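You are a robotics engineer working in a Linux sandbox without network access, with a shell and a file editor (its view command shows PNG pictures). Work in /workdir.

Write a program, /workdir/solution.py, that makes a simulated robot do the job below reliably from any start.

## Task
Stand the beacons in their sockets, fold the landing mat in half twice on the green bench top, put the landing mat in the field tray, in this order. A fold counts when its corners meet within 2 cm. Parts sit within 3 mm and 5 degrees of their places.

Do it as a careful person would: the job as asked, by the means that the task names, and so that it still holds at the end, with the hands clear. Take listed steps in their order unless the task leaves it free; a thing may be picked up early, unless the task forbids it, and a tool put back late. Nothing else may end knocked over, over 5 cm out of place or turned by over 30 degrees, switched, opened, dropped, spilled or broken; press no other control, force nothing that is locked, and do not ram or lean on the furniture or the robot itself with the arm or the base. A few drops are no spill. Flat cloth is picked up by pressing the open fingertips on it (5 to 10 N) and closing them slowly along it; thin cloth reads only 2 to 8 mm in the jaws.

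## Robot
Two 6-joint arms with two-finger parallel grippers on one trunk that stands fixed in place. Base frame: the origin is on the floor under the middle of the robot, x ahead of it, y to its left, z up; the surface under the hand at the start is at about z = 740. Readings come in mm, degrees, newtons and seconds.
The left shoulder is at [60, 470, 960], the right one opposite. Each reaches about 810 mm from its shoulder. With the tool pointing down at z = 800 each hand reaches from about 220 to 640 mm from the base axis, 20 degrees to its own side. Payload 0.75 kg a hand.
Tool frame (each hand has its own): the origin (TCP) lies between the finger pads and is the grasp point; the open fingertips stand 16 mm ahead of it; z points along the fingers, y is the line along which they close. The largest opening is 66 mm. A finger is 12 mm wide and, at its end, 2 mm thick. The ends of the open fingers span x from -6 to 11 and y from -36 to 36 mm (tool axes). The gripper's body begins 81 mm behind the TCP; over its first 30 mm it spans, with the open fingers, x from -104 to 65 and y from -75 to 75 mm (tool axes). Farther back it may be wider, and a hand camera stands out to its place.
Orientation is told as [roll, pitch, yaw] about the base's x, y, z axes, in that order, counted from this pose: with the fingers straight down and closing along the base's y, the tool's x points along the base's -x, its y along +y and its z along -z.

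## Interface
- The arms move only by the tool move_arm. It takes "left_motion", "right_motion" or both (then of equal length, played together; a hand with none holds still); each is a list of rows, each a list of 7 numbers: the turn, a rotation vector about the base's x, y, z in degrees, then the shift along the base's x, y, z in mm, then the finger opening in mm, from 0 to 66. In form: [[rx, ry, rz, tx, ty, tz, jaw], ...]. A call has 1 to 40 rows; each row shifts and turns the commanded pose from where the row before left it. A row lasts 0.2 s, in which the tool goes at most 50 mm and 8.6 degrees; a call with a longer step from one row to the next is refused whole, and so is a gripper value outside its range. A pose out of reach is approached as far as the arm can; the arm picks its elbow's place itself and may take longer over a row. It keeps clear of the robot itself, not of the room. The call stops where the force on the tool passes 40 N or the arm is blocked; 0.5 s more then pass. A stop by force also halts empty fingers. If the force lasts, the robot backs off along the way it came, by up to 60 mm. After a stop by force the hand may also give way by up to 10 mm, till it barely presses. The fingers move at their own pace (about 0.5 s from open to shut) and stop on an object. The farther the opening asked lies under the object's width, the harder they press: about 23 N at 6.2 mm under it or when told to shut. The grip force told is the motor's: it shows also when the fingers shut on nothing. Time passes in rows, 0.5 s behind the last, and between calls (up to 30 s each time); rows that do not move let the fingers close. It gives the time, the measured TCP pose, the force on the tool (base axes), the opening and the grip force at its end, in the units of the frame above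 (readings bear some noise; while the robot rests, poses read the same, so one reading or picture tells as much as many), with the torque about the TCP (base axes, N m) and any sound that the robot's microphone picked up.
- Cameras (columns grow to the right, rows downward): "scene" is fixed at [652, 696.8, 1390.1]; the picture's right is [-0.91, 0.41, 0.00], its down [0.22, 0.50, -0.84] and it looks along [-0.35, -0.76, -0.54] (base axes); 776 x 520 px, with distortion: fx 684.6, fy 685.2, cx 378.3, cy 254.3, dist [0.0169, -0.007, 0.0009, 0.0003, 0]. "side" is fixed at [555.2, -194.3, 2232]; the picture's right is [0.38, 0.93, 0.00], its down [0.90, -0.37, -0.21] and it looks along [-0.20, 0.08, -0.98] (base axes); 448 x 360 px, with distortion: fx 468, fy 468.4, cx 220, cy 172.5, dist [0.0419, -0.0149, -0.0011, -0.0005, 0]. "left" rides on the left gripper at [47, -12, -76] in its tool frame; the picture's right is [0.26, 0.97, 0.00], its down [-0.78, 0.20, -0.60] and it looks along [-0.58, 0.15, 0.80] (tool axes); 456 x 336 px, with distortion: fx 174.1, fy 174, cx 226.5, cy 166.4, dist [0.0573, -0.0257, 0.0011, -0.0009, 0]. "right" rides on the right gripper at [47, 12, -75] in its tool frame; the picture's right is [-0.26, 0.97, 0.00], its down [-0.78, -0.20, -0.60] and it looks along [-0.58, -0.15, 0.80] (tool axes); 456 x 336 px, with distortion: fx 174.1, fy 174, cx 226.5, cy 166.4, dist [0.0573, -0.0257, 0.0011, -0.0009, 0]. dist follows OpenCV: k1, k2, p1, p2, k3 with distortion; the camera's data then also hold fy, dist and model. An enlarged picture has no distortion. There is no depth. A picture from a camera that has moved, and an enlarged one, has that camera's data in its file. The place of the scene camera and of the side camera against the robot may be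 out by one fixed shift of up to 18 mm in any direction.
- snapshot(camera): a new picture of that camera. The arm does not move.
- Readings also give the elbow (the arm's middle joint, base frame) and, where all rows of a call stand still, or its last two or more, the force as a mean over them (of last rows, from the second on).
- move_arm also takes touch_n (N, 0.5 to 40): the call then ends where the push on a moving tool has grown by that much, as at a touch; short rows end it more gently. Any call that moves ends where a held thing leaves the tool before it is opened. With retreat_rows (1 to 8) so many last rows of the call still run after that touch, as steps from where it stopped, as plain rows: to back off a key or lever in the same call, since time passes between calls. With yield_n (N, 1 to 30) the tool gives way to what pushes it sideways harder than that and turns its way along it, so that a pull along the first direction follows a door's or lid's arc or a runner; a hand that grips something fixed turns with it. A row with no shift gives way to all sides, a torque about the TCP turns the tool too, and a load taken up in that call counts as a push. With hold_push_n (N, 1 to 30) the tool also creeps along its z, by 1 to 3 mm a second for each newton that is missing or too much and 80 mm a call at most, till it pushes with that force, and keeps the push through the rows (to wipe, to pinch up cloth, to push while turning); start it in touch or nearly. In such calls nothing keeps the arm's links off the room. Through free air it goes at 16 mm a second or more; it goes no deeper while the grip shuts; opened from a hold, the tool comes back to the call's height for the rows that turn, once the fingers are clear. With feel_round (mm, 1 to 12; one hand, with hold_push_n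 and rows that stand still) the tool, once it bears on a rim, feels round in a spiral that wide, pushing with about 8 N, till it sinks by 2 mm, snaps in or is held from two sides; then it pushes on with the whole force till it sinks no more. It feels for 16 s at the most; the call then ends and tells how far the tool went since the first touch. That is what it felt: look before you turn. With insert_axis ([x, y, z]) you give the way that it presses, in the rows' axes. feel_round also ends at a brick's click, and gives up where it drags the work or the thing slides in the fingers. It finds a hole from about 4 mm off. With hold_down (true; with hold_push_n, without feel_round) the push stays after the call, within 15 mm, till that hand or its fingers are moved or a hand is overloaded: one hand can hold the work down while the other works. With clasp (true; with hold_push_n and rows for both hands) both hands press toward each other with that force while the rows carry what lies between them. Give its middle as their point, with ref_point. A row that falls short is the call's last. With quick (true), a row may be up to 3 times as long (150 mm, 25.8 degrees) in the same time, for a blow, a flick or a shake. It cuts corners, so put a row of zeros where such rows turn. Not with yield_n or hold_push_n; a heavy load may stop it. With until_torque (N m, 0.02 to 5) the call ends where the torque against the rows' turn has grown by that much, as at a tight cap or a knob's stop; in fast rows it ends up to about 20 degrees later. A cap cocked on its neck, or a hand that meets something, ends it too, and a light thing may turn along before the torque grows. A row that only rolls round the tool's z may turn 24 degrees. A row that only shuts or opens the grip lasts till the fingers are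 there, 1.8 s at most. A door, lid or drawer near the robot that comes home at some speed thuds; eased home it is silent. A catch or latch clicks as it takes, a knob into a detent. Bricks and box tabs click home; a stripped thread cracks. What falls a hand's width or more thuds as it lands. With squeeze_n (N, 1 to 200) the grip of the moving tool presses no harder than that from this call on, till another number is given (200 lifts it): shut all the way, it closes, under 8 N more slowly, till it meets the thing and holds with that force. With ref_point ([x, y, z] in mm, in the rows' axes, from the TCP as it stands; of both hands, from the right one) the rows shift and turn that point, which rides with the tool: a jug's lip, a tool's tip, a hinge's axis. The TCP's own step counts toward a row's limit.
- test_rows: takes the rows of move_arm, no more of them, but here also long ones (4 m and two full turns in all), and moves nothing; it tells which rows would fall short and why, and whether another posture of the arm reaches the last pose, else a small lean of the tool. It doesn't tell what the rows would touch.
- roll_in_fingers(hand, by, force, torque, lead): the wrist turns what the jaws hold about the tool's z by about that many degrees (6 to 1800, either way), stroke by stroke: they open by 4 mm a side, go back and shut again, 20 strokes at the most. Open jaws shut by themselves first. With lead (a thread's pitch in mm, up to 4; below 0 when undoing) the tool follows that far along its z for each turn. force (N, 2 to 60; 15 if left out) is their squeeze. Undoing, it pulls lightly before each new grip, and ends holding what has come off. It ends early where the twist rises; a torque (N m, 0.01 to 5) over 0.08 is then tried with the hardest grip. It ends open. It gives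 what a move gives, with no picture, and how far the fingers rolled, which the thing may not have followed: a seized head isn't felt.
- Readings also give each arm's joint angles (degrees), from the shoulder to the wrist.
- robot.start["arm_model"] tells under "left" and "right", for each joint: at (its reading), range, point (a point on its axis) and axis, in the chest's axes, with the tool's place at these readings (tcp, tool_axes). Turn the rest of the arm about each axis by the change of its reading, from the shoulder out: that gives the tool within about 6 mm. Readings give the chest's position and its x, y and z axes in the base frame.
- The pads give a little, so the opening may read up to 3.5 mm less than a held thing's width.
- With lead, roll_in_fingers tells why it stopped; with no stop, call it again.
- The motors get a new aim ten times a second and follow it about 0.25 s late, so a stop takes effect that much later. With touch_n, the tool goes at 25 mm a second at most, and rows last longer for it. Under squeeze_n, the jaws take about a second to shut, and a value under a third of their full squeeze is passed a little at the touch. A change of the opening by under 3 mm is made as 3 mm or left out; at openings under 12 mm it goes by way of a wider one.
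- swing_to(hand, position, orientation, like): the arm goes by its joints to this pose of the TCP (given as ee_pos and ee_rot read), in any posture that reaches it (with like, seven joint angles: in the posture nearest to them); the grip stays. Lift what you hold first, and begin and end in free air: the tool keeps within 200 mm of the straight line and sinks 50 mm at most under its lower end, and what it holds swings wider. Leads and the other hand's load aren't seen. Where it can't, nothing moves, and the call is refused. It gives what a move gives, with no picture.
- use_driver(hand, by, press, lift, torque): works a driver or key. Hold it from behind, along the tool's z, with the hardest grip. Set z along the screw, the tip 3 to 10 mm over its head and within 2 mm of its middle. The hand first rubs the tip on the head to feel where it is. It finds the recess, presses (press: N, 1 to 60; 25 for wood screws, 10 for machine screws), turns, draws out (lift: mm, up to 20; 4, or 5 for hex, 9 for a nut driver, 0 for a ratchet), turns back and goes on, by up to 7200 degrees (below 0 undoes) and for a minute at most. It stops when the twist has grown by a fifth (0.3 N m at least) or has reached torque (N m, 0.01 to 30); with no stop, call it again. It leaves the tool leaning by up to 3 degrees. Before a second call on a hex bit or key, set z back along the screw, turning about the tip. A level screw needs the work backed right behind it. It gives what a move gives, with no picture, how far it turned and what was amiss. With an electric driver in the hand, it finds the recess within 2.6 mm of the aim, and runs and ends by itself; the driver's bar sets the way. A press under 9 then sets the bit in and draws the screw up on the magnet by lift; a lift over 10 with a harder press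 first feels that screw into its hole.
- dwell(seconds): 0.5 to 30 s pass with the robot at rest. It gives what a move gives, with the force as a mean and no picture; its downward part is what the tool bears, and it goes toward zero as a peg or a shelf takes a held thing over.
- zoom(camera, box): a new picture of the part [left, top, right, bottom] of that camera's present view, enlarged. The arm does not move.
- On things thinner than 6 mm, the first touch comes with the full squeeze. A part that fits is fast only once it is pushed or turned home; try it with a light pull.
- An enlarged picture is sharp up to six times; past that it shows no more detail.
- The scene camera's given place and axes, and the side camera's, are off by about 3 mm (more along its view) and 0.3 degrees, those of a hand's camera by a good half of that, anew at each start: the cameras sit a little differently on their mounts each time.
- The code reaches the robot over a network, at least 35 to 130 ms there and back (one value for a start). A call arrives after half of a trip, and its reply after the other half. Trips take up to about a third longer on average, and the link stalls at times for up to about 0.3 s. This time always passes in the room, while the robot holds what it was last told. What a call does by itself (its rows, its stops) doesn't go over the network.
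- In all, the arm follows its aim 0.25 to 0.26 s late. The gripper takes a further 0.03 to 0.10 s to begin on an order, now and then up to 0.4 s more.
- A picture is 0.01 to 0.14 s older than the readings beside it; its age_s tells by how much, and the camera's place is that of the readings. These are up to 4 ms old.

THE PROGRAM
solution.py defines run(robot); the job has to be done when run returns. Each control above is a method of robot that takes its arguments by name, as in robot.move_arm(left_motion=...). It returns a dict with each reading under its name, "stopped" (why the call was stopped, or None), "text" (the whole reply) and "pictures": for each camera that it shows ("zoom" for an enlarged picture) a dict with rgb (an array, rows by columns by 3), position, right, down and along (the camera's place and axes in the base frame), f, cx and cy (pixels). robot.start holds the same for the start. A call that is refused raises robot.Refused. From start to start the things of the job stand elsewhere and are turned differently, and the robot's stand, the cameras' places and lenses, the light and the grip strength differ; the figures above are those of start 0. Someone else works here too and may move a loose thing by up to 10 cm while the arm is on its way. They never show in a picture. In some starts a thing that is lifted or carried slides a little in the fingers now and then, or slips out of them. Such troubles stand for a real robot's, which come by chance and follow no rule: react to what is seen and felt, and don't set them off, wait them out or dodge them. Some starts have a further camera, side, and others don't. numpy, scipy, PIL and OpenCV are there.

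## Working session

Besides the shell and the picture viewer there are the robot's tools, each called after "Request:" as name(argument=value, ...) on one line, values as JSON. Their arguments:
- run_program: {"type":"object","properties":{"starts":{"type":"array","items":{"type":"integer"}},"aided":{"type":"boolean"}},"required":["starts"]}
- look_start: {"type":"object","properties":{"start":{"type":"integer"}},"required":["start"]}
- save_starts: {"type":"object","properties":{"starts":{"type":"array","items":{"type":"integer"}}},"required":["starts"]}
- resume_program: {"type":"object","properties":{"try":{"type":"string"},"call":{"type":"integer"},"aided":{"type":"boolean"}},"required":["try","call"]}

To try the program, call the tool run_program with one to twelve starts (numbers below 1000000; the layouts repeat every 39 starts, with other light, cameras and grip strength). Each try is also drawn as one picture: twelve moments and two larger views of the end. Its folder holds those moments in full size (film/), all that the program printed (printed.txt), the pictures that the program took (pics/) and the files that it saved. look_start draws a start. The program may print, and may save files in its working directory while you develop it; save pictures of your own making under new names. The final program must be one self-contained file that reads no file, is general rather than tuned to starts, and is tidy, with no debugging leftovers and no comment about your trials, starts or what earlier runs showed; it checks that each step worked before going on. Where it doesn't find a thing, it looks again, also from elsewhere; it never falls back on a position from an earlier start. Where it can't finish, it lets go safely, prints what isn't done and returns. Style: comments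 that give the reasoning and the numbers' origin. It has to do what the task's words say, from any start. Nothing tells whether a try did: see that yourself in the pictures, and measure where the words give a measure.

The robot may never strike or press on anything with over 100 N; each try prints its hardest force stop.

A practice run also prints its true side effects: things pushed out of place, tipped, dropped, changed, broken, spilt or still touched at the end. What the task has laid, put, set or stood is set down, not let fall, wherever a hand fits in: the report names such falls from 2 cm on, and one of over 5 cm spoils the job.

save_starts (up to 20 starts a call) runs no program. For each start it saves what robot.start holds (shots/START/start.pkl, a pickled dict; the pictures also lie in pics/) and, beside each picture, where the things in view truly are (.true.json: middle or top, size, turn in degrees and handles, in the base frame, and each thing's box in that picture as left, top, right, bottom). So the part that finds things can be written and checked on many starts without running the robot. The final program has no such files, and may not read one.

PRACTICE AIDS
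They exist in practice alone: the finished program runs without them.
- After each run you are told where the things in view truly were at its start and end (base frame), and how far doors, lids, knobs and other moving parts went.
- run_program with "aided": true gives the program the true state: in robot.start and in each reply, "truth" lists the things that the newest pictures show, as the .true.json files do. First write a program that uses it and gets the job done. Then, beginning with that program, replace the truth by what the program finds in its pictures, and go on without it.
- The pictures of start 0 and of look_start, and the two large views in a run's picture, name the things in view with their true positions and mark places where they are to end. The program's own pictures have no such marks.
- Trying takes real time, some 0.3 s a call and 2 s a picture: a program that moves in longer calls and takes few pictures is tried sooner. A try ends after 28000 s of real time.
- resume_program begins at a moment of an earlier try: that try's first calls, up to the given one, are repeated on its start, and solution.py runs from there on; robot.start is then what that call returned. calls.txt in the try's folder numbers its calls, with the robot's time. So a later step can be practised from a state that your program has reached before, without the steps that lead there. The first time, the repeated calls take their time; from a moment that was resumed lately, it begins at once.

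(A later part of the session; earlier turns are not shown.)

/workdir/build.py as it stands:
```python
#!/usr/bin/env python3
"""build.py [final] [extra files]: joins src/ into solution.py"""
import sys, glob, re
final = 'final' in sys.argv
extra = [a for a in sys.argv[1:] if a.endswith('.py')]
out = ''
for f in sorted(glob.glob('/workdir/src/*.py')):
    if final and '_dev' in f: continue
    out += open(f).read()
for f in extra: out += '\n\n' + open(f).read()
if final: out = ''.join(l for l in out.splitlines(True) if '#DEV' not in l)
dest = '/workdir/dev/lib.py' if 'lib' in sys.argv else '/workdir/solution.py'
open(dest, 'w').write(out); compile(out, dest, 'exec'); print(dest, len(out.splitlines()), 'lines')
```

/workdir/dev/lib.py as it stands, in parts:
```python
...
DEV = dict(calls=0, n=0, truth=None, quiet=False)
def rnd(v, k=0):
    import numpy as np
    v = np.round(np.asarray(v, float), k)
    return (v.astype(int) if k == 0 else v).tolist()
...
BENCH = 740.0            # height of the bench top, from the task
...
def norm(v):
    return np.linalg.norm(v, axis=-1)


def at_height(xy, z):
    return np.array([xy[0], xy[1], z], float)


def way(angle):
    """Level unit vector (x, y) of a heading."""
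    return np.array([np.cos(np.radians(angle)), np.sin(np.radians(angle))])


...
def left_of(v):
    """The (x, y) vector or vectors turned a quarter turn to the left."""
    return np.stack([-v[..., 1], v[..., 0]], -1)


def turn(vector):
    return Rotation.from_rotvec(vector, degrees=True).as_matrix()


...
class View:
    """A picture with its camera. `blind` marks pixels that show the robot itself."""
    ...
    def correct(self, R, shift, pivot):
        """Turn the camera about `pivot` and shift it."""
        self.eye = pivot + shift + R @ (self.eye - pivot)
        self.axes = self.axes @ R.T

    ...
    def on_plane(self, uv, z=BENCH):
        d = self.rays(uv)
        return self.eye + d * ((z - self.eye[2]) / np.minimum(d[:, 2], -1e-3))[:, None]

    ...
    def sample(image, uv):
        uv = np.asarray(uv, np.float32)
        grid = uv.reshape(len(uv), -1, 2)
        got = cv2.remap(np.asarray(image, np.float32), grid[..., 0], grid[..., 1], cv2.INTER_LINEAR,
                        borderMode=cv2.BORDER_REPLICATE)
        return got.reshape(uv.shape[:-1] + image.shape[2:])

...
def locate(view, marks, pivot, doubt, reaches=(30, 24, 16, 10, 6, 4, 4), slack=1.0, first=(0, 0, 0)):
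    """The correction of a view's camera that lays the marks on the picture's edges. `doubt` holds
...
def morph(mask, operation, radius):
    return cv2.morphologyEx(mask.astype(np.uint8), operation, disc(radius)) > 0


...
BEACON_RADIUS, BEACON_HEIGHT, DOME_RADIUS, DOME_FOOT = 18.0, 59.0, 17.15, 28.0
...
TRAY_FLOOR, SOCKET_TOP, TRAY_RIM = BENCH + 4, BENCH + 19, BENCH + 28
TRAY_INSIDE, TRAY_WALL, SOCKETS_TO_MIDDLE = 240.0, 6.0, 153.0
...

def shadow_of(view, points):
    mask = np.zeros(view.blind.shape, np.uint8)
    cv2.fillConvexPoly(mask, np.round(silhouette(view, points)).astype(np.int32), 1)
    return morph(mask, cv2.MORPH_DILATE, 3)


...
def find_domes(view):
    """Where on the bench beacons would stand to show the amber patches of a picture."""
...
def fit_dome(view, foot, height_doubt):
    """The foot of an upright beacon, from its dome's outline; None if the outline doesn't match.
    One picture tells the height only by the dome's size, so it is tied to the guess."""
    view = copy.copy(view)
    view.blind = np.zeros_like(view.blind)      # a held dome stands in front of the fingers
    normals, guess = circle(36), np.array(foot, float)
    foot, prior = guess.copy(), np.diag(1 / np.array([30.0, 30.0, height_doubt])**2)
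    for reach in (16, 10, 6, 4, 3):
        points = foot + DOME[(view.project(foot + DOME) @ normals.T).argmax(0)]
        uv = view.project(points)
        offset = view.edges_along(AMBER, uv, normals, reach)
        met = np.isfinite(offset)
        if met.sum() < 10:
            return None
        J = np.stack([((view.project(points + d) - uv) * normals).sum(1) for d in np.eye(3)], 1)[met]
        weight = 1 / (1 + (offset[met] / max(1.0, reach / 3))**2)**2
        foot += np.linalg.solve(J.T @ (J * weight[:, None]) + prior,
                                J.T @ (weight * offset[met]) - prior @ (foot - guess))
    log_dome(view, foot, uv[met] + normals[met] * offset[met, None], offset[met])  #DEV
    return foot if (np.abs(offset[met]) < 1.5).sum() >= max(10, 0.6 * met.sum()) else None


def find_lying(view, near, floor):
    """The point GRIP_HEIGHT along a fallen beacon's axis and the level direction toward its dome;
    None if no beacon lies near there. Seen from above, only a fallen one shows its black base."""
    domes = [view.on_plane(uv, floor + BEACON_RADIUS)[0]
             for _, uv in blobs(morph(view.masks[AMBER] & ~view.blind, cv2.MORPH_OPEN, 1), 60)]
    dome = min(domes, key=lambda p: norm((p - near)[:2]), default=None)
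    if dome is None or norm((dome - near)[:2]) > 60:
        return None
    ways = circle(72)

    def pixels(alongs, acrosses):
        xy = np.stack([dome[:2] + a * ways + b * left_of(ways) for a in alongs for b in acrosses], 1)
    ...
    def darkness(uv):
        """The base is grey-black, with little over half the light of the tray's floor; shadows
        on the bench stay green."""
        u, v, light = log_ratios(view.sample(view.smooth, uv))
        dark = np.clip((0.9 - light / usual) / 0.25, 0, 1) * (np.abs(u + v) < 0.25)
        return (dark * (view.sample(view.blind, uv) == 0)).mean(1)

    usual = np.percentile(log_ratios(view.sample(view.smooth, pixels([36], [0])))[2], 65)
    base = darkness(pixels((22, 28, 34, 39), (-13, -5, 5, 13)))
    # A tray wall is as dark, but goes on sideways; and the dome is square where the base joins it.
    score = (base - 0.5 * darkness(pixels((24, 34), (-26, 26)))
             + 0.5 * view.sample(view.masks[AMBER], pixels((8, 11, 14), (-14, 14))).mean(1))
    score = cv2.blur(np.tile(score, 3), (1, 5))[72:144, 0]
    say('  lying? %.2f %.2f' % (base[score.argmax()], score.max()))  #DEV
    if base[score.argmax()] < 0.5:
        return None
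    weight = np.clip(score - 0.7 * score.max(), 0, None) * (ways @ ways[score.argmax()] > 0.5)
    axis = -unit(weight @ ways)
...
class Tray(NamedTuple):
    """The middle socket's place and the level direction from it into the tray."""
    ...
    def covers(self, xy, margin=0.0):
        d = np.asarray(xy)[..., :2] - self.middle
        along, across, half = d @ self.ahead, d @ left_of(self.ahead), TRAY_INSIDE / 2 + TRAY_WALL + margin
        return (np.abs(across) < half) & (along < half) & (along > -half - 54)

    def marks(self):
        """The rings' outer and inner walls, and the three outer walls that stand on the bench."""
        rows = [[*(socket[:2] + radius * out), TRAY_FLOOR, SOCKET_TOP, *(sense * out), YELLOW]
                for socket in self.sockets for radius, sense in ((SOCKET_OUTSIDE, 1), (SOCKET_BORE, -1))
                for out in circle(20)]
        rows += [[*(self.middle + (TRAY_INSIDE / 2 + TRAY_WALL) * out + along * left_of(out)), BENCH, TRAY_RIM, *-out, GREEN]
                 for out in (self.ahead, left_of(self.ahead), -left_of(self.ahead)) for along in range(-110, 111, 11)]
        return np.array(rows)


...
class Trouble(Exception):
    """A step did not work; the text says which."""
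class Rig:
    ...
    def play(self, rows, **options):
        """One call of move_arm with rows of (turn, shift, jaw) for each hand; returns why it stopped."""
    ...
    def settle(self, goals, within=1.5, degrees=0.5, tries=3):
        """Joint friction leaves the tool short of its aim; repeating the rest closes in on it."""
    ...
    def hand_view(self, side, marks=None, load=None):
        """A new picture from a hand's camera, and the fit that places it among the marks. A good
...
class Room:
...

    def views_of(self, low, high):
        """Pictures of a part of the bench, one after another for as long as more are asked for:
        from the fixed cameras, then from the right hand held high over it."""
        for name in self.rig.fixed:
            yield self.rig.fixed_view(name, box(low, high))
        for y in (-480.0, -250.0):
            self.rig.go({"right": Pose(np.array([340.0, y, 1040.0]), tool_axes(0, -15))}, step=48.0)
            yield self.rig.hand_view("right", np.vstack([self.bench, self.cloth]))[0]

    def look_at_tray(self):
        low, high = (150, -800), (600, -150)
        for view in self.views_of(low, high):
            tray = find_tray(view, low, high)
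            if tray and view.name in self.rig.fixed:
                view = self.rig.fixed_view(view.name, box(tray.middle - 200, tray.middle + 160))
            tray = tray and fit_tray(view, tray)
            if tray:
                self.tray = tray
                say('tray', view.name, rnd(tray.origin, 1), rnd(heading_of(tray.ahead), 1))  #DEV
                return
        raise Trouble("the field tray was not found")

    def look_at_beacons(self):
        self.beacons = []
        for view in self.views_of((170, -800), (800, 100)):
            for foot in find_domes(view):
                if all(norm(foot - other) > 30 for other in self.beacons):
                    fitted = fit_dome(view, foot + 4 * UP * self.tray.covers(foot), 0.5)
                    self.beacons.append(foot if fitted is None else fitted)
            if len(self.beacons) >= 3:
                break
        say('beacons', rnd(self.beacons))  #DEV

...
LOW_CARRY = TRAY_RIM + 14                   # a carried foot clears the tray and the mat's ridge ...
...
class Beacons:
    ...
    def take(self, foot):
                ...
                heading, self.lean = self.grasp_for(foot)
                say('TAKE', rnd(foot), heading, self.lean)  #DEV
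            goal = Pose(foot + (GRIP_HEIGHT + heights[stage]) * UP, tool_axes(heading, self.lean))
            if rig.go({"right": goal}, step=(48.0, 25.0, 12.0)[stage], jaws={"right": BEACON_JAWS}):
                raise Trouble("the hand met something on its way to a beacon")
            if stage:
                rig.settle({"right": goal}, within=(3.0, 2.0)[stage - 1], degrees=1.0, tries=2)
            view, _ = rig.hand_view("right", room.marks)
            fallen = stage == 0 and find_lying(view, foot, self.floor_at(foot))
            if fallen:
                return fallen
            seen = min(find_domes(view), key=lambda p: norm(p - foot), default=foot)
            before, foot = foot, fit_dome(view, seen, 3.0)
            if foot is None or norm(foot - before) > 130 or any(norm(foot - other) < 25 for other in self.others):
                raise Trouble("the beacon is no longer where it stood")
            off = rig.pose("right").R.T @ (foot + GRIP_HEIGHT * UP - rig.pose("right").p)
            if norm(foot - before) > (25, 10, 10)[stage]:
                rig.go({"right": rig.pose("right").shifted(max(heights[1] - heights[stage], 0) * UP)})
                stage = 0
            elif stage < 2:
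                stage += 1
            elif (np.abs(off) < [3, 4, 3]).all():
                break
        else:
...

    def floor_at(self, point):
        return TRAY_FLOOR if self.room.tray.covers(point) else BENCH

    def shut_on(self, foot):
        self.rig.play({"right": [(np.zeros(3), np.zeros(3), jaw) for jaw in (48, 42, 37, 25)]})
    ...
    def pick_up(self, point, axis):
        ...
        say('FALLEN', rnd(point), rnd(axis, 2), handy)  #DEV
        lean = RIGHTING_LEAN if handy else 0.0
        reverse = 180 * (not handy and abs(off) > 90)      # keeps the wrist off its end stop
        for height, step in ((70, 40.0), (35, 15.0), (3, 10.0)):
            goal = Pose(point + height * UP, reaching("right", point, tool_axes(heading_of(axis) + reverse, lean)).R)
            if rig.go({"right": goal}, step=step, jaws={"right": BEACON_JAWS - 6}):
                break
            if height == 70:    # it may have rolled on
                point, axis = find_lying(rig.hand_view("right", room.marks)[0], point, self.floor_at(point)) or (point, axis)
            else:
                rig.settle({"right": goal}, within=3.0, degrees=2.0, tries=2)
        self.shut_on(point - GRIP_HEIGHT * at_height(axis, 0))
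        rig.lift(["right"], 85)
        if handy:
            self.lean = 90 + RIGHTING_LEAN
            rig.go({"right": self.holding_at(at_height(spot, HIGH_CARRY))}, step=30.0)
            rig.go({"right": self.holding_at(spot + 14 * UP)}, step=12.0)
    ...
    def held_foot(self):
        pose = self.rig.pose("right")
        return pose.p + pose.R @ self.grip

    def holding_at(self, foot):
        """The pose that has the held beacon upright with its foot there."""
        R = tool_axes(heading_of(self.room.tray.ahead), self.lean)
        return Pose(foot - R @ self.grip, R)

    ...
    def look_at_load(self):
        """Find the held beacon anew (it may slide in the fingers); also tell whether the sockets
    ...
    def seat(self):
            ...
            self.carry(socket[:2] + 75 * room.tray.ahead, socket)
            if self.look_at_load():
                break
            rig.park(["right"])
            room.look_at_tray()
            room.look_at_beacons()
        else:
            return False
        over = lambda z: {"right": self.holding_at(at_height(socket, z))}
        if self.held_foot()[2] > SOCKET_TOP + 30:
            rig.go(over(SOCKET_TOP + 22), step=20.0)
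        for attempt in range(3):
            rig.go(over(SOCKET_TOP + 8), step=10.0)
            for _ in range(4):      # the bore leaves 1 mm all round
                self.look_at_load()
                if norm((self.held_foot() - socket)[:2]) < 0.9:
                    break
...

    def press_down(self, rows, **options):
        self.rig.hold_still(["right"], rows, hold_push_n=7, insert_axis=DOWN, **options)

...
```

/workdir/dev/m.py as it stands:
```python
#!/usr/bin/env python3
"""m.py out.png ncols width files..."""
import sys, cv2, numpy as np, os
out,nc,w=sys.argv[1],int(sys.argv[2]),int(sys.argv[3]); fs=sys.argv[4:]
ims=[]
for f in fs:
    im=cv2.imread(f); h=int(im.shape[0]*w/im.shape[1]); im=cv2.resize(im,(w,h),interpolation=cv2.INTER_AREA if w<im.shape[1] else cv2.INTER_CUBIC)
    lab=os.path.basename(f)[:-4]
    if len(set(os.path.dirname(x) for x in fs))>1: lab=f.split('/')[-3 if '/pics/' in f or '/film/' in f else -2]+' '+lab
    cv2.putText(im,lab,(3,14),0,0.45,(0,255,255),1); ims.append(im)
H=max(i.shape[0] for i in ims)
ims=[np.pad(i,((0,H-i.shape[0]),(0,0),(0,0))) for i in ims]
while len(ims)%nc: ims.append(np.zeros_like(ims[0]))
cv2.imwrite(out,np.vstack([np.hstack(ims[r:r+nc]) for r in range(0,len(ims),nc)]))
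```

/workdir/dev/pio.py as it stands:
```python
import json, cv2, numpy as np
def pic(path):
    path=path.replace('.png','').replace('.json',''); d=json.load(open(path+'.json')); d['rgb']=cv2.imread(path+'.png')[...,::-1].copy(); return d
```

View /workdir/view/a.png

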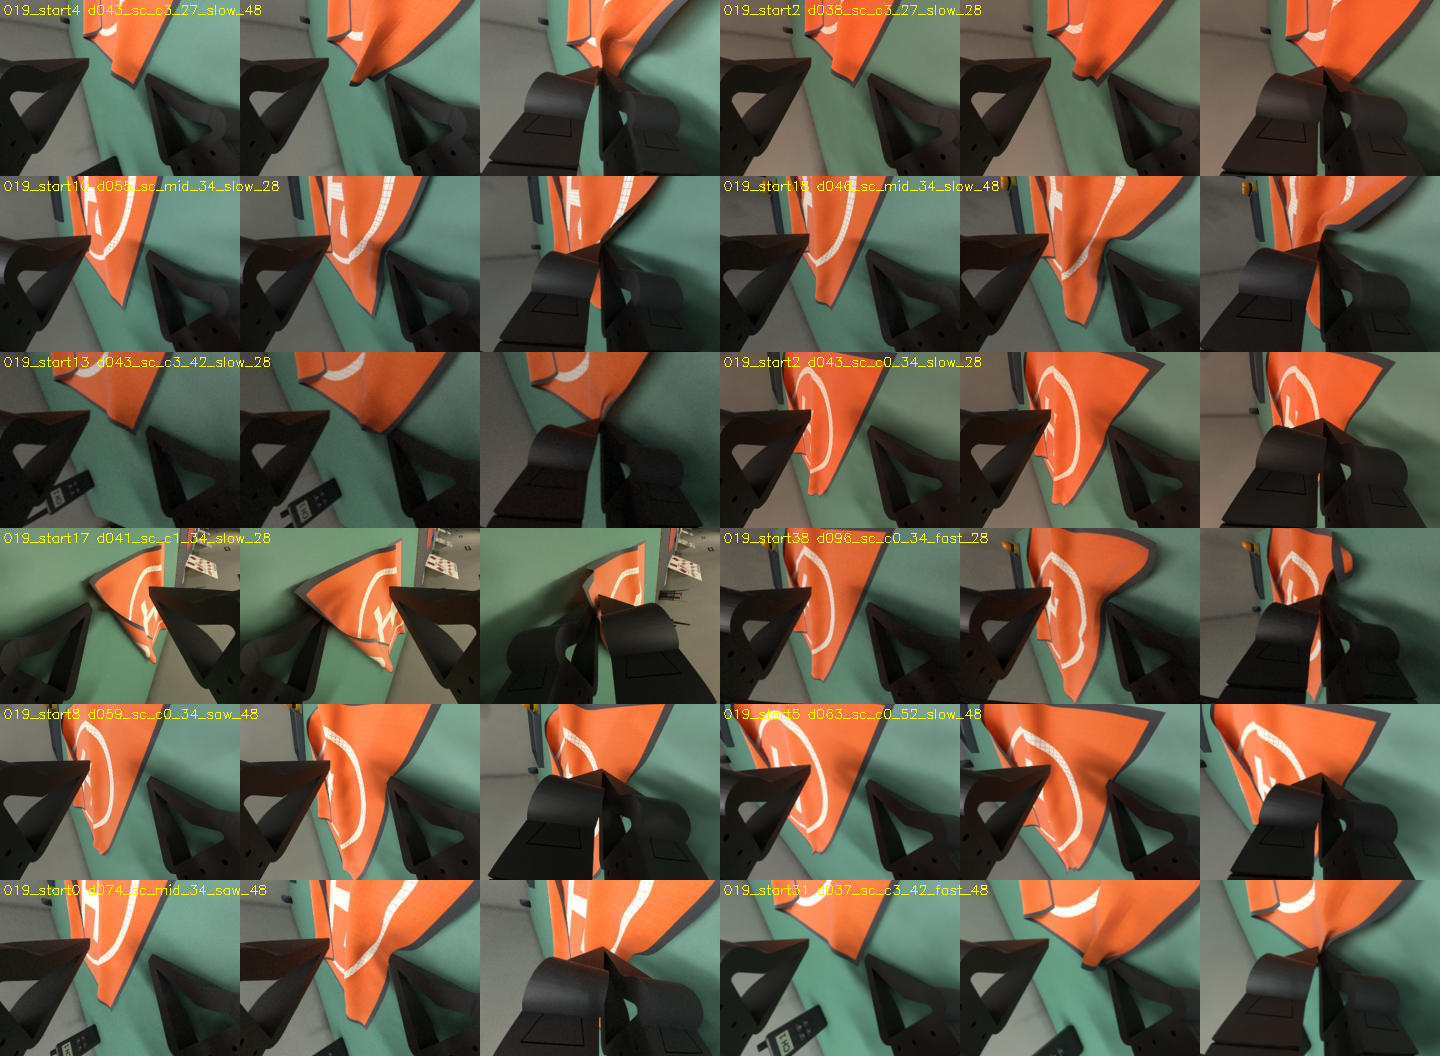

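```bash
cd /workdir; awk '/^SEAT/{n++} n==1' runs/019_start8/log.txt | grep -v "^  fit\|TRUE\|TEXT" | head -62 | cut -c1-100 | sed 's/  dome d[0-9]* /D/; s/ n [0-9]* rms.*//' | tr '\n' ';' | sed 's/; \([0-9]* t=\)/\n\1/g'; echo; grep -h "SEATED" runs/019_start*/log.txt | wc -l; for s in runs/019_start*; do grep -h "^SEAT\|SEATED" $s/log.txt | awk '/^SEAT /{printf " |"} /SEATED/{$1=""; printf "%s", $0}' | tr -d ','; echo; done
```

```text
SEAT [272.8, -511.2, 744.0]
19 t=16 r [291.7,-265.5,806.1] [-1.3,2.0,0.5] F[-1,-2,-6] o33.0 g27   
20 t=17 r [291.5,-265.4,816.5] [-1.3,2.0,0.5] F[-1,-1,-6] o33.0 g27   
21 t=20 r [276.5,-505.6,825.7] [2.0,-0.3,0.4] F[7,-1,-3] o33.0 g26   ;D[278.5, -509.1, 790.1];  grip [-3.1, -1.4, 35.2]
23 t=21 r [269.5,-511.1,819.2] [0.0,-0.8,-0.4] F[4,-2,0] o33.0 g27   
24 t=22 r [271.0,-511.5,805.4] [-0.5,-0.6,-0.0] F[2,-1,4] o33.0 g27   ;D[275.8, -511.8, 770.1];  grip [-4.1, -0.4, 35.5]
26 t=23 r [270.6,-510.7,805.0] [-0.2,-0.5,0.1] F[1,0,2] o33.0 g26   
27 t=24 r [268.3,-509.5,804.9] [0.4,-0.0,-0.2] F[3,0,0] o33.0 g27   
28 t=25 r [266.5,-510.6,804.8] [-0.0,0.5,-0.2] F[-1,-1,0] o33.0 g27   ;D[270.5, -511.4, 769.9];  grip [-3.9, -0.6, 35.0]
30 t=26 r [266.3,-509.4,805.0] [0.4,0.6,0.6] F[1,1,0] o33.0 g27   
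31 t=26 r [268.6,-510.4,804.8] [0.1,-0.0,-0.3] F[0,0,1] o33.0 g26   ;D[272.5, -511.1, 769.5];  grip [-4.2, -0.6, 35.3]
33 t=31 r [273.1,-511.8,794.7] [-0.3,-1.0,-0.3] F[1,-1,12] o33.0 g27 hold_push_n  ;D[277.0, -512.1, 760.1];  grip [-3.5, -0.9, 34.8];  SEATED? [4.2, -0.9, 16.1]
35 t=32 r [264.0,-509.2,796.2] [-0.0,1.5,-0.3] F[3,-2,-6] o32.9 g32   ;D[267.9, -510.3, 760.4];  grip [-4.8, -0.6, 35.3]
37 t=33 r [266.0,-509.6,797.1] [0.4,0.5,0.3] F[4,0,-3] o32.9 g33   
38 t=34 r [267.9,-511.2,798.3] [-0.0,0.0,-0.2] F[2,0,-6] o32.9 g32   ;D[272.2, -512.1, 763.2];  grip [-4.1, -0.8, 35.2]
40 t=35 r [268.4,-510.8,798.6] [-0.0,0.1,-0.2] F[2,-2,-4] o32.9 g33   ;D[272.5, -511.6, 763.4];  grip [-4.0, -0.8, 35.4]
42 t=39 r [275.1,-512.4,794.7] [-0.4,-1.8,-0.2] F[1,0,12] o32.9 g33 hold_push_n  
43 t=56 r [276.5,-511.1,794.3] [-0.7,-1.6,0.3] F[-1,0,9] o32.8 g32 hold_push_n feel_round  ;D[276.6, -510.6, 759.5];  grip [-3.2, -0.2, 34.7];  SEATED? [3.9, 0.6, 15.5]
45 t=57 r [263.3,-508.1,795.5] [0.1,1.2,0.1] F[0,1,-7] o32.8 g32   ;D[269.2, -510.0, 760.2];  grip [-4.6, -0.8, 34.8]
47 t=58 r [266.3,-510.4,798.2] [-0.1,0.7,-0.1] F[-1,1,-8] o32.8 g32   
48 t=59 r [267.8,-510.6,798.2] [0.5,0.2,-0.0] F[2,0,-5] o32.8 g32   ;D[272.3, -511.9, 763.9];  grip [-4.6, -1.3, 34.7]
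50 t=63 r [275.5,-513.1,794.2] [0.1,-1.6,-0.0] F[-1,2,12] o32.8 g32 hold_push_n  
51 t=77 r [276.3,-509.6,779.9] [0.2,-2.5,-1.6] F[-2,0,9] o32.5 g31 hold_push_n feel_round stopped i;D[279.7, -512.5, 744.2];  grip [-2.9, -1.2, 34.9];  SEATED? [6.9, -1.3, 0.2]
53 t=79 r [275.3,-511.3,779.0] [0.1,-2.6,-1.7] F[-2,-1,1] o58.5 g0   
54 t=81 r [270.9,-509.9,852.3] [0.4,-1.3,-1.6] F[0,0,-8] o58.5 g0   
55 t=83 r [244.1,-625.6,1055.3] [0.2,-1.6,-0.2] F[-4,6,-6] o58.5 g0   ;  tray score 0.30;tray side [286.4, -437.2] -0.1;beacons [[283, -510, 744], [567, -261, 740], [454, -122, 740]];TAKE [567, -261, 740] 0 0
59 t=86 r [560.8,-265.9,900.8] [-1.1,0.7,0.2] F[-13,-5,-2] o58.5 g0   ;  lying? 0.00 0.40;D[564.3, -264.7, 736.2]
61 t=88 r [568.1,-261.1,829.5] [0.4,-0.6,-0.0] F[4,1,3] o58.5 g0   
62 t=89 r [563.7,-264.2,822.2] [-0.1,0.1,0.1] F[4,2,2] o58.5 g0   ;
68
 | [0.2 -0.8 0.8] | [5.6 0.1 16.3] [-4.2 0.3 2.2] | [6.9 2.8 15.9] [1.4 -5.6 2.7] | [2.7 1.0 15.4] [-0.2 0.0 2.1]
 | [0.4 -0.5 1.0] | [5.2 0.1 16.3] [0.2 -0.2 0.6] | [3.0 0.5 16.0] [0.2 -1.3 -0.0]
 | [1.4 -0.9 0.9] | [0.1 -0.2 15.8] [-2.3 -1.7 2.3] | | [1.1 -0.2 -0.1]
 | [1.4 -0.5 0.7] | [2.8 -0.2 16.7] [-2.2 -1.6 2.7] | [3.2 0.8 16.1] [-3.7 -0.5 2.2]
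 | [1.6 -0.6 1.5] | [2.8 0.5 16.3] [0.3 -0.3 0.4] | [3.2 0.7 -2.9]
 | [6.0 -1.4 16.9] [1.3 -0.6 0.6] | [0.9 0.1 1.0] | [1.0 -0.3 0.5]
 | [1.5 -0.4 0.7] | [0.2 0.4 16.5] [0.4 -0.9 1.3] | [2.5 0.2 0.8]
 | [0.6 0.4 1.1] | [0.9 0.2 1.3] | [1.2 0.1 0.5]
 | | [2.1 -1.1 15.4] [-0.0 -0.3 0.7] | [2.7 -0.5 16.5] [13.7 -7.3 0.8] | [0.5 -1.0 0.2] | [5.2 -0.9 17.2] [0.8 1.8 1.4] | [1.9 -2.5 15.7] [0.2 0.2 0.1] | [3.2 -2.6 14.1] [3.8 -3.1 14.0] [0.7 0.9 -1.8]
 | [3.3 -1.6 16.1] [0.3 -0.1 0.7] | [0.5 0.3 1.1] | [2.7 0.6 16.4] [0.3 1.5 1.4]
 | [2.7 -1.2 15.9] [0.7 0.0 -0.1] | [4.7 -0.2 16.4] [4.1 -0.2 15.9] [3.0 3.1 1.8] | [3.8 1.2 16.4] [-1.6 -0.4 1.3]
 | [4.2 -0.9 16.1] [3.9 0.6 15.5] [6.9 -1.3 0.2] | [3.4 1.0 16.4] [-1.1 -1.1 1.5] | [3.5 0.6 16.3] [3.6 4.5 16.5] [9.9 3.4 1.5]
```

```bash
cd /workdir && rm -f view/a.png; grep -n -B14 "^FALLEN" runs/019_start0/log.txt | cut -c1-130 | grep -v "fit d"; grep -n "snapshot\|zoom" runs/019_start0/calls.txt | awk -F'[ :]+' '$1>135 && $1<160' | cut -c1-110; grep -n -B12 -m1 "^FALLEN" runs/019_start38/log.txt | cut -c1-130 | grep "t=\|beacons"; grep -B8 "^TROUBLE" runs/019_start5/log.txt | cut -c1-140 | grep -v "tray"
```

```text
218-  dome d42 [276.3, -376.2, 747.1] n 31 rms 1.67
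219-  grip [2.5, -2.1, 41.6]
220- 142 t=149 r [279.4,-373.6,788.3] [0.2,-0.8,-0.5] F[-3,0,12] o34.3 g22 hold_push_n  
221-  SEATED? [1.4, -5.6, 2.7]
222- 143 t=150 r [279.6,-373.9,787.2] [0.2,-0.8,-0.2] F[1,0,3] o58.2 g0   
223- 144 t=152 r [275.1,-375.5,857.7] [-0.5,0.6,-0.1] F[-1,0,-7] o58.2 g0   
224- 145 t=154 r [240.5,-619.5,1053.2] [1.3,-0.6,-0.1] F[-2,2,-6] o58.2 g0   
225-  tray score 0.26
226-tray side [286.4, -445.1] -0.7
227-beacons [[282, -518, 744], [283, -445, 744], [272, -373, 744]]
228-TAKE [272, -373, 744] -30 0
229- 149 t=157 r [271.9,-377.5,919.1] [-0.8,-0.0,-30.1] F[0,1,4] o58.2 g0   
231-  lying? 0.56 0.88
232:FALLEN [282, -381, 762] [-0.63, 0.78] False
136:136 129.8 s snapshot
138:138 130.8 s snapshot
141:141 146.2 s snapshot
146:146 154.2 s zoom
147:147 154.8 s zoom
148:148 154.9 s zoom
150:150 156.7 s snapshot
151:151 156.8 s zoom
152:152 156.8 s zoom
154:154 158.2 s snapshot
163- 105 t=116 r [285.9,-552.3,780.1] [-0.3,-2.1,-0.8] F[0,-1,0] o57.6 g0   
164- 106 t=118 r [280.4,-552.1,854.0] [0.1,-0.8,-0.6] F[0,1,-6] o57.6 g0   
165- 107 t=119 r [241.5,-622.8,1051.5] [0.6,-0.4,-0.4] F[1,1,-5] o57.6 g0   
168- 112 t=122 r [336.2,-482.2,1041.7] [-0.8,14.1,0.5] F[-6,0,-4] o57.6 g0   
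170-beacons [[286, -553, 744], [474, -124, 740], [282, -634, 744]]
172- 114 t=124 r [287.0,-633.6,919.4] [-0.5,-1.4,29.5] F[1,0,4] o57.6 g0   
TAKE [458, -313, 740] 0 0
 9 t=8 r [450.2,-317.8,910.9] [-1.3,-0.8,-0.2] F[-8,-3,0] o58.0 g0   
  fit d3 right [1.2,2.4,-0.2] [-1,-8,3] sd[0.5,0.3,0.8,4,2,4] 63/63
  lying? 0.05 0.43
  dome d4 [456.8, -311.4, 735.5] n 36 rms 0.39
 11 t=10 r [461.8,-309.4,826.4] [0.0,-0.6,0.2] F[1,-1,3] o58.0 g0   
 12 t=11 r [458.1,-310.0,821.9] [0.2,-0.3,-0.1] F[1,1,3] o58.0 g0   
  fit d4 right [-0.3,0.2,-0.1] [0,-1,0] sd[0.4,0.4,1.0,4,2,3] 44/45
TROUBLE the beacon is no longer where it stood
--
 64 t=72 r [543.4,-263.2,826.4] [-0.2,-0.6,15.1] F[3,2,3] o57.8 g0   
 65 t=73 r [539.5,-263.4,821.1] [0.2,-0.2,15.1] F[2,2,2] o57.8 g0   
  fit d18 right [0.1,0.1,-0.1] [0,-1,1] sd[0.5,0.4,1.0,3,3,3] 40/40
  dome d19 [538.3, -265.4, 741.4] n 27 rms 0.36
 67 t=75 r [537.7,-265.3,781.5] [0.3,-0.1,15.1] F[2,2,3] o57.8 g0   
 68 t=76 r [536.2,-267.1,775.4] [-0.1,0.6,14.9] F[-8,-4,2] o57.8 g0   
 69 t=76 r [537.8,-266.9,776.4] [-0.2,0.3,14.8] F[-12,-6,2] o57.8 g0   
  fit d19 right [-0.0,0.0,0.0] [0,0,0] sd[0.4,0.4,1.2,3,3,3] 36/36
TROUBLE the beacon is no longer where it stood
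```

```bash
cd /workdir && rm -f view/a.png; ls runs/019_start5/pics | head -14 | tr '\n' ' '; python3 dev/m.py view/a.png 3 456 runs/019_start0/pics/1{41,50,54}_right.png runs/019_start38/pics/115_right.png runs/019_start5/d004_fit_right.png runs/019_start5/d019_fit_right.png 2>&1 | tail -1 ; ls runs/019_start5/d00[3-6]* runs/019_start5/d0{18,19,20}*
```

```text
000_left.json 000_left.png 000_right.json 000_right.png 000_scene.json 000_scene.png 000_side.json 000_side.png 002_side.json 002_side.png 003_scene.json 003_scene.png 004_zoom.json 004_zoom.png AttributeError: 'NoneType' object has no attribute 'shape'
runs/019_start5/d003_fit_right.png
runs/019_start5/d004_fit_right.png
runs/019_start5/d005_fit_right.png
runs/019_start5/d006_fit_right.png
runs/019_start5/d018_fit_right.png
runs/019_start5/d019_fit_right.png
runs/019_start5/d020_fit_right.png
```

```bash
cd /workdir && ls runs/019_start38/pics | grep -E "^11[0-9].*png" | tr '\n' ' '; f=$(ls runs/019_start38/pics/11[5-9]_right.png | head -1); python3 dev/m.py view/a.png 3 456 runs/019_start0/pics/1{41,50,54}_right.png $f runs/019_start5/d004_fit_right.png runs/019_start5/d019_fit_right.png && echo ok
```

```text
110_right.png 112_right.png 115_right.png [ WARN:0@0.014] global loadsave.cpp:275 findDecoder imread_('runs/019_start0/pics/150_right.png'): can't open/read file: check file path/integrity
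Traceback (most recent call last):
  File "/workdir/dev/m.py", line 7, in <module>
    im=cv2.imread(f); h=int(im.shape[0]*w/im.shape[1]); im=cv2.resize(im,(w,h),interpolation=cv2.INTER_AREA if w<im.shape[1] else cv2.INTER_CUBIC)
                            ^^^^^^^^
AttributeError: 'NoneType' object has no attribute 'shape'
```

```bash
cd /workdir && fs=$(ls runs/019_start0/pics/1[45]?_right.png | sed -n '1,3p'); python3 dev/m.py view/a.png 3 456 $fs runs/019_start38/pics/115_right.png runs/019_start5/d004_fit_right.png runs/019_start5/d019_fit_right.png && echo ok
```

```text
ok
```

View /workdir/view/a.png

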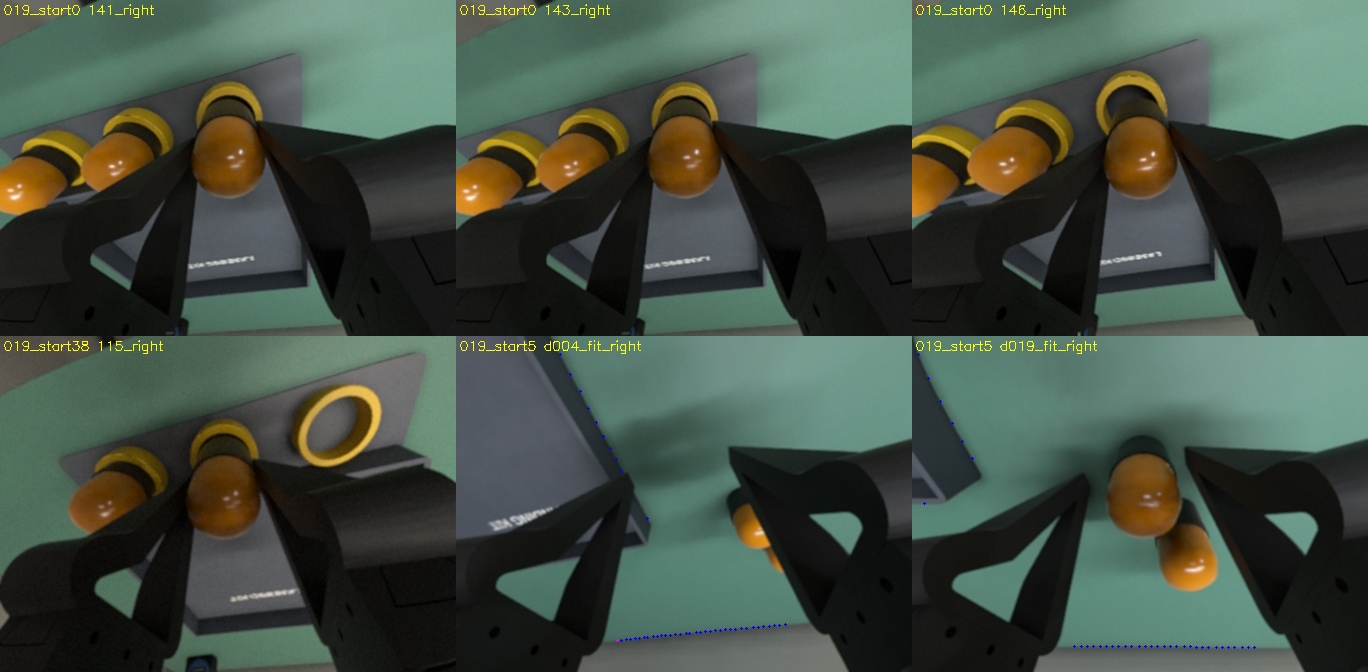

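```bash
cd /workdir && a=$(grep -B3 -m1 "^FALLEN" runs/019_start0/log.txt | grep -o "fit d[0-9]*" | grep -o "[0-9]*"); b=$(grep -B3 -m1 "^FALLEN" runs/019_start38/log.txt | grep -o "fit d[0-9]*" | grep -o "[0-9]*"); z=$(ls runs/019_start0/pics/1[5-6]?_zoom.png | sed -n '2p;3p'); python3 dev/m.py view/a.png 4 340 runs/019_start0/d0${a}_* runs/019_start38/d0${b}_* $z && echo ok
```

```text
ok
```

View /workdir/view/a.png

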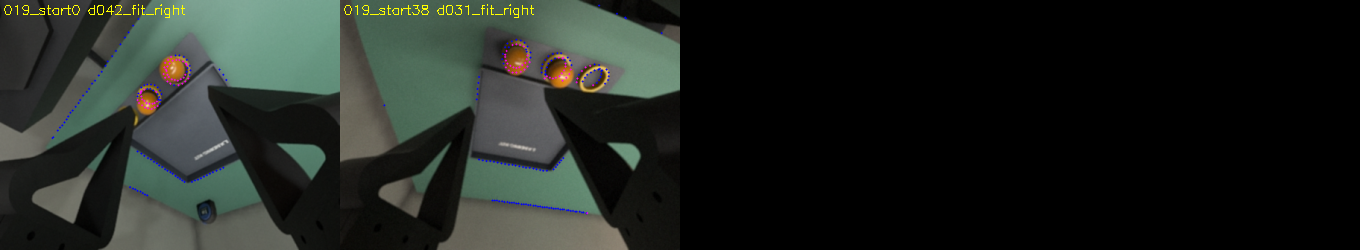

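```bash
cd /workdir && python3 - <<'EOF'
p='src/22_kit.py'; s=open(p).read()
s=s.replace("def find_lying(view, near, floor):","def find_lying(view, near, tray):")
s=s.replace('''    domes = [view.on_plane(uv, floor + BEACON_RADIUS)[0]''','''    floor = TRAY_FLOOR if tray.covers(near) else BENCH
    ignored = np.any([view.blind] + [shadow_of(view, wall, 1) for wall in tray.walls()], axis=0)
    domes = [view.on_plane(uv, floor + BEACON_RADIUS)[0]''')
s=s.replace("return (dark * (view.sample(view.blind, uv) == 0)).mean(1)","return (dark * (view.sample(ignored, uv) == 0)).mean(1)")
s=s.replace("    # A tray wall is as dark, but goes on sideways; and the dome is square where the base joins it.","    # Other dark things go on sideways; and the dome is square where the base joins it.")
s=s.replace("def shadow_of(view, points):","def shadow_of(view, points, margin=3):").replace("return morph(mask, cv2.MORPH_DILATE, 3)","return morph(mask, cv2.MORPH_DILATE, margin)")
s=s.replace('''    def marks(self):
        """The rings' ''','''    def walls(self):
        half = TRAY_INSIDE / 2
        return [np.array([at_height(self.middle + far * out + along * left_of(out), z) for far in (half, half + TRAY_WALL)
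                          for along in (-half, half) for z in (BENCH, TRAY_RIM)])
                for out in (self.ahead, -self.ahead, left_of(self.ahead), -left_of(self.ahead))]

    def marks(self):
        """The rings' ''')
s=s.replace("max(10, 0.6 * met.sum()) else None","max(10, 0.7 * met.sum()) else None")
open(p,'w').write(s)

p='src/35_room.py'; s=open(p).read()
s=s.replace("def views_of(self, low, high):","def views_of(self, low, high, marks):").replace('yield self.rig.hand_view("right", np.vstack([self.bench, self.cloth]))[0]','yield self.rig.hand_view("right", marks)[0]')
s=s.replace("for view in self.views_of(low, high):","for view in self.views_of(low, high, np.vstack([self.bench, self.cloth])):").replace("self.views_of((170, -800), (800, 100))","self.views_of((170, -800), (800, 100), self.marks)")
open(p,'w').write(s)

p='src/40_beacons.py'; s=open(p).read()
s=s.replace("find_lying(view, foot, self.floor_at(foot))","find_lying(view, foot, room.tray)").replace("point, self.floor_at(point)) or","point, room.tray) or")
s=s.replace('''    def floor_at(self, point):
        return TRAY_FLOOR if self.room.tray.covers(point) else BENCH

''','')
s=s.replace('''            seen = min(find_domes(view), key=lambda p: norm(p - foot), default=foot)
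            before, foot = foot, fit_dome(view, seen, 3.0)
            if foot is None or norm(foot - before) > 130 or any(norm(foot - other) < 25 for other in self.others):
                raise Trouble("the beacon is no longer where it stood")
''','''            before = foot
            fits = (fit_dome(view, guess, 3.0) for guess in [before] + find_domes(view))
            foot = next((fit for fit in fits if fit is not None and norm(fit - before) < 130
                         and all(norm(fit - other) > 25 for other in self.others)), None)
            if foot is None:
                raise Trouble("the beacon is no longer where it stood")
''')
a=s.index("        over = lambda z:"); b=s.index("    def press_down")
s=s[:a]+'''        aim = socket[:2]
        for attempt in range(4):
            rig.settle({"right": self.holding_at(at_height(aim, LOW_CARRY + 4))}, within=3.0, degrees=1.0, tries=2)
            self.sink_to(aim)
            if self.held_foot()[2] > SOCKET_TOP - 2:      # on the rim
                self.look_at_load()
                aim = aim - 0.5 * np.clip((self.held_foot() - socket)[:2], -3, 3)
                say('  RIM', rnd(self.held_foot() - socket, 1))  #DEV
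                if attempt < 2:
                    continue
                self.press_down(12, feel_round=3)
            for _ in range(2):
                if self.held_foot()[2] > TRAY_FLOOR + 2:
                    self.press_down(10)
            self.look_at_load()
            say('  SEATED?', rnd(self.held_foot() - socket, 1))  #DEV
            if self.held_foot()[2] < TRAY_FLOOR + 5:
                return True
        return False

    def sink_to(self, aim):
        """The bore leaves 1 mm all round, but whenever the wrist reverses, its friction tilts the
        hand by a degree, 4 mm at the foot. So the hand only ever sinks, and steers as it does."""
        for height in (17, 12, 8, 5, 2.5, -4, -9):
            if height in (12, 5, 2.5):
                self.look_at_load()
            foot = self.held_foot()
            drop = np.clip(foot[2] - SOCKET_TOP - height, 1.5, 12 if height > 0 else 6.5)
            sideways = np.clip(aim - foot[:2], -0.8 * drop, 0.8 * drop) * (height > -9)
            self.rig.play({"right": [(np.zeros(3), at_height(sideways, -drop), self.rig.jaw["right"])]})
            say('   foot', rnd(self.held_foot() - at_height(aim, SOCKET_TOP), 1))  #DEV

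'''+s[b:]
open(p,'w').write(s)
EOF
./build.py lib; cat > dev/t_ly.py <<'EOF'
exec(open('/workdir/dev/lib.py').read()); exec(open('/workdir/dev/pio.py').read())
say=print; import glob
for f,near,ty in (('018_start2/pics/124_right',(334,-436),-445),('018_start13/pics/135_right',(433,-200),-445)):
    v=View(pic('/workdir/runs/'+f)); tray=Tray(np.array([273.,ty]),way(0)); fit=locate(v,tray.marks(),v.eye,(4,10)); v.correct(turn(fit.turn),fit.shift,v.eye)
    print(f, find_lying(v,np.array([*near,740.]),tray))
for f in sorted(glob.glob('/workdir/runs/019_start0/pics/1[5-6]?_right.json'))[:6]:
    v=View(pic(f[:-5])); tray=Tray(np.array([289.,-447]),way(-0.7)); fit=locate(v,tray.marks(),v.eye,(4,10)); v.correct(turn(fit.turn),fit.shift,v.eye)
    if v.eye[2]>950: print(f, find_lying(v,np.array([275,-375,740.]),tray))
EOF
python3 dev/t_ly.py
```

```text
/workdir/dev/lib.py 1208 lines
  lying? 0.76 0.98
018_start2/pics/124_right (array([ 327.98562547, -440.48057177,  762.        ]), array([-0.68667171, -0.72696765]))
  lying? 0.94 1.23
018_start13/pics/135_right (array([ 424.64314089, -209.39395888,  758.        ]), array([-0.89868142, -0.438602  ]))
```

```bash
cd /workdir && grep -h "^P " runs/017_start*/log.txt | awk '{print $4, ($7>0.9?"ok":"FAIL"), $2, $NF}' | sort -k1,1 -k2,2 -k4,4n | awk '{k=$1" "$2; if(k!=p){printf "\n%s: ",k; p=k}; printf "%s(%s) ",$4,$3}'; echo; for s in 10 31 38 0 4 5 8 17; do grep -B8 -m1 "^PINCH" runs/018_start$s/log.txt | grep "hold_down\|^PINCH" | cut -c1-175; done
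```

```text
-5 FAIL: -0.1(c0) 0.2(c0) 0.2(mid) 0.3(c3) 0.4(c0) 0.4(c0) 0.4(c0again) 0.5(c3) 
-5 ok: -0.1(c1) 0.0(c0) -0.0(c0again) -0.0(c1) 0.0(c3) 0.1(c0) 0.1(c0again) 0.1(c1) 0.2(c0again) 0.3(c0again) 0.3(c1) 0.3(c1) 0.3(mid) 0.3(mid) 0.3(mid) 0.4(mid) 0.4(mid) 0.6(c0again) 0.6(c1) 0.7(c3) 0.7(c3) 0.8(c3) 
4 ok: 0.0(c0again) 0.0(c3) -0.0(mid) 0.1(c3) 0.1(c3) 0.1(mid) 0.2(c0) 0.2(c1) 0.2(c1) 0.2(c1) 0.2(c3) 0.2(c3) 0.2(mid) 0.3(c0) 0.3(c0) 0.3(c0again) 0.3(mid) 0.4(c0) 0.4(c0) 0.4(c0again) 0.4(c0again) 0.5(c0again) 0.5(c1) 0.5(c3) 0.5(mid) 0.5(mid) 0.8(c0) 0.8(c0again) 0.8(c1) 0.9(c1) 
 151 t=146 l [361.5,313.1,761.1] [0.5,-0.1,-102.9] F[-2,1,8] o40.8 g0 | r [283.5,12.1,755.9] [-0.4,-1.0,83.2] F[-3,-7,13] o42.2 g0 hold_push_n hold_down  
PINCH {'left': 0.0, 'right': 1.5}
 135 t=131 l [276.8,210.0,761.1] [0.1,-1.0,-62.7] F[1,-1,10] o42.3 g0 | r [400.9,-66.8,757.5] [-1.1,-0.2,121.1] F[-6,-5,16] o42.0 g1 hold_push_n hold_down  
PINCH {'left': 0.0, 'right': 1.6}
 212 t=222 l [289.8,177.3,753.0] [0.7,-0.5,-94.7] F[-4,6,14] o41.8 g0 | r [299.3,-133.6,757.7] [-0.3,-0.3,100.0] F[-5,-6,14] o42.1 g0 hold_push_n hold_down  
PINCH {'left': 0.0, 'right': 1.6}
 189 t=214 l [283.4,354.5,754.8] [0.6,-0.2,-86.2] F[-3,2,21] o40.8 g0 | r [308.2,30.2,756.5] [-0.6,-0.4,102.3] F[-2,-6,13] o41.3 g0 hold_push_n hold_down  
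PINCH {'left': 1.6, 'right': 1.7}
 114 t=107 l [261.8,211.2,760.0] [0.1,-0.3,-79.7] F[-2,-1,10] o42.1 g0 | r [299.2,-87.1,757.3] [-0.2,-0.1,105.7] F[-3,-4,14] o41.0 g0 hold_push_n hold_down  
PINCH {'left': 1.8, 'right': 1.8}
 138 t=152 l [305.4,225.0,760.2] [0.5,-0.2,-85.7] F[0,-1,11] o41.8 g0 | r [314.6,-80.0,758.2] [-0.1,-0.5,98.7] F[-5,-8,13] o41.4 g0 hold_push_n hold_down  
PINCH {'left': 1.7, 'right': 1.4}
 156 t=184 l [278.7,229.3,758.5] [0.2,-0.6,-82.7] F[0,-1,10] o43.5 g0 | r [300.2,-75.2,755.9] [-0.5,-0.7,103.2] F[-2,-5,17] o42.1 g0 hold_push_n hold_down  
PINCH {'left': 1.7, 'right': 1.7}
 149 t=167 l [336.8,254.4,757.1] [0.5,-0.5,-92.6] F[-4,3,15] o41.4 g0 | r [322.4,-49.1,757.4] [-0.5,-0.4,97.0] F[-5,-6,13] o41.8 g0 hold_push_n hold_down  
PINCH {'left': 1.8, 'right': 1.8}
```

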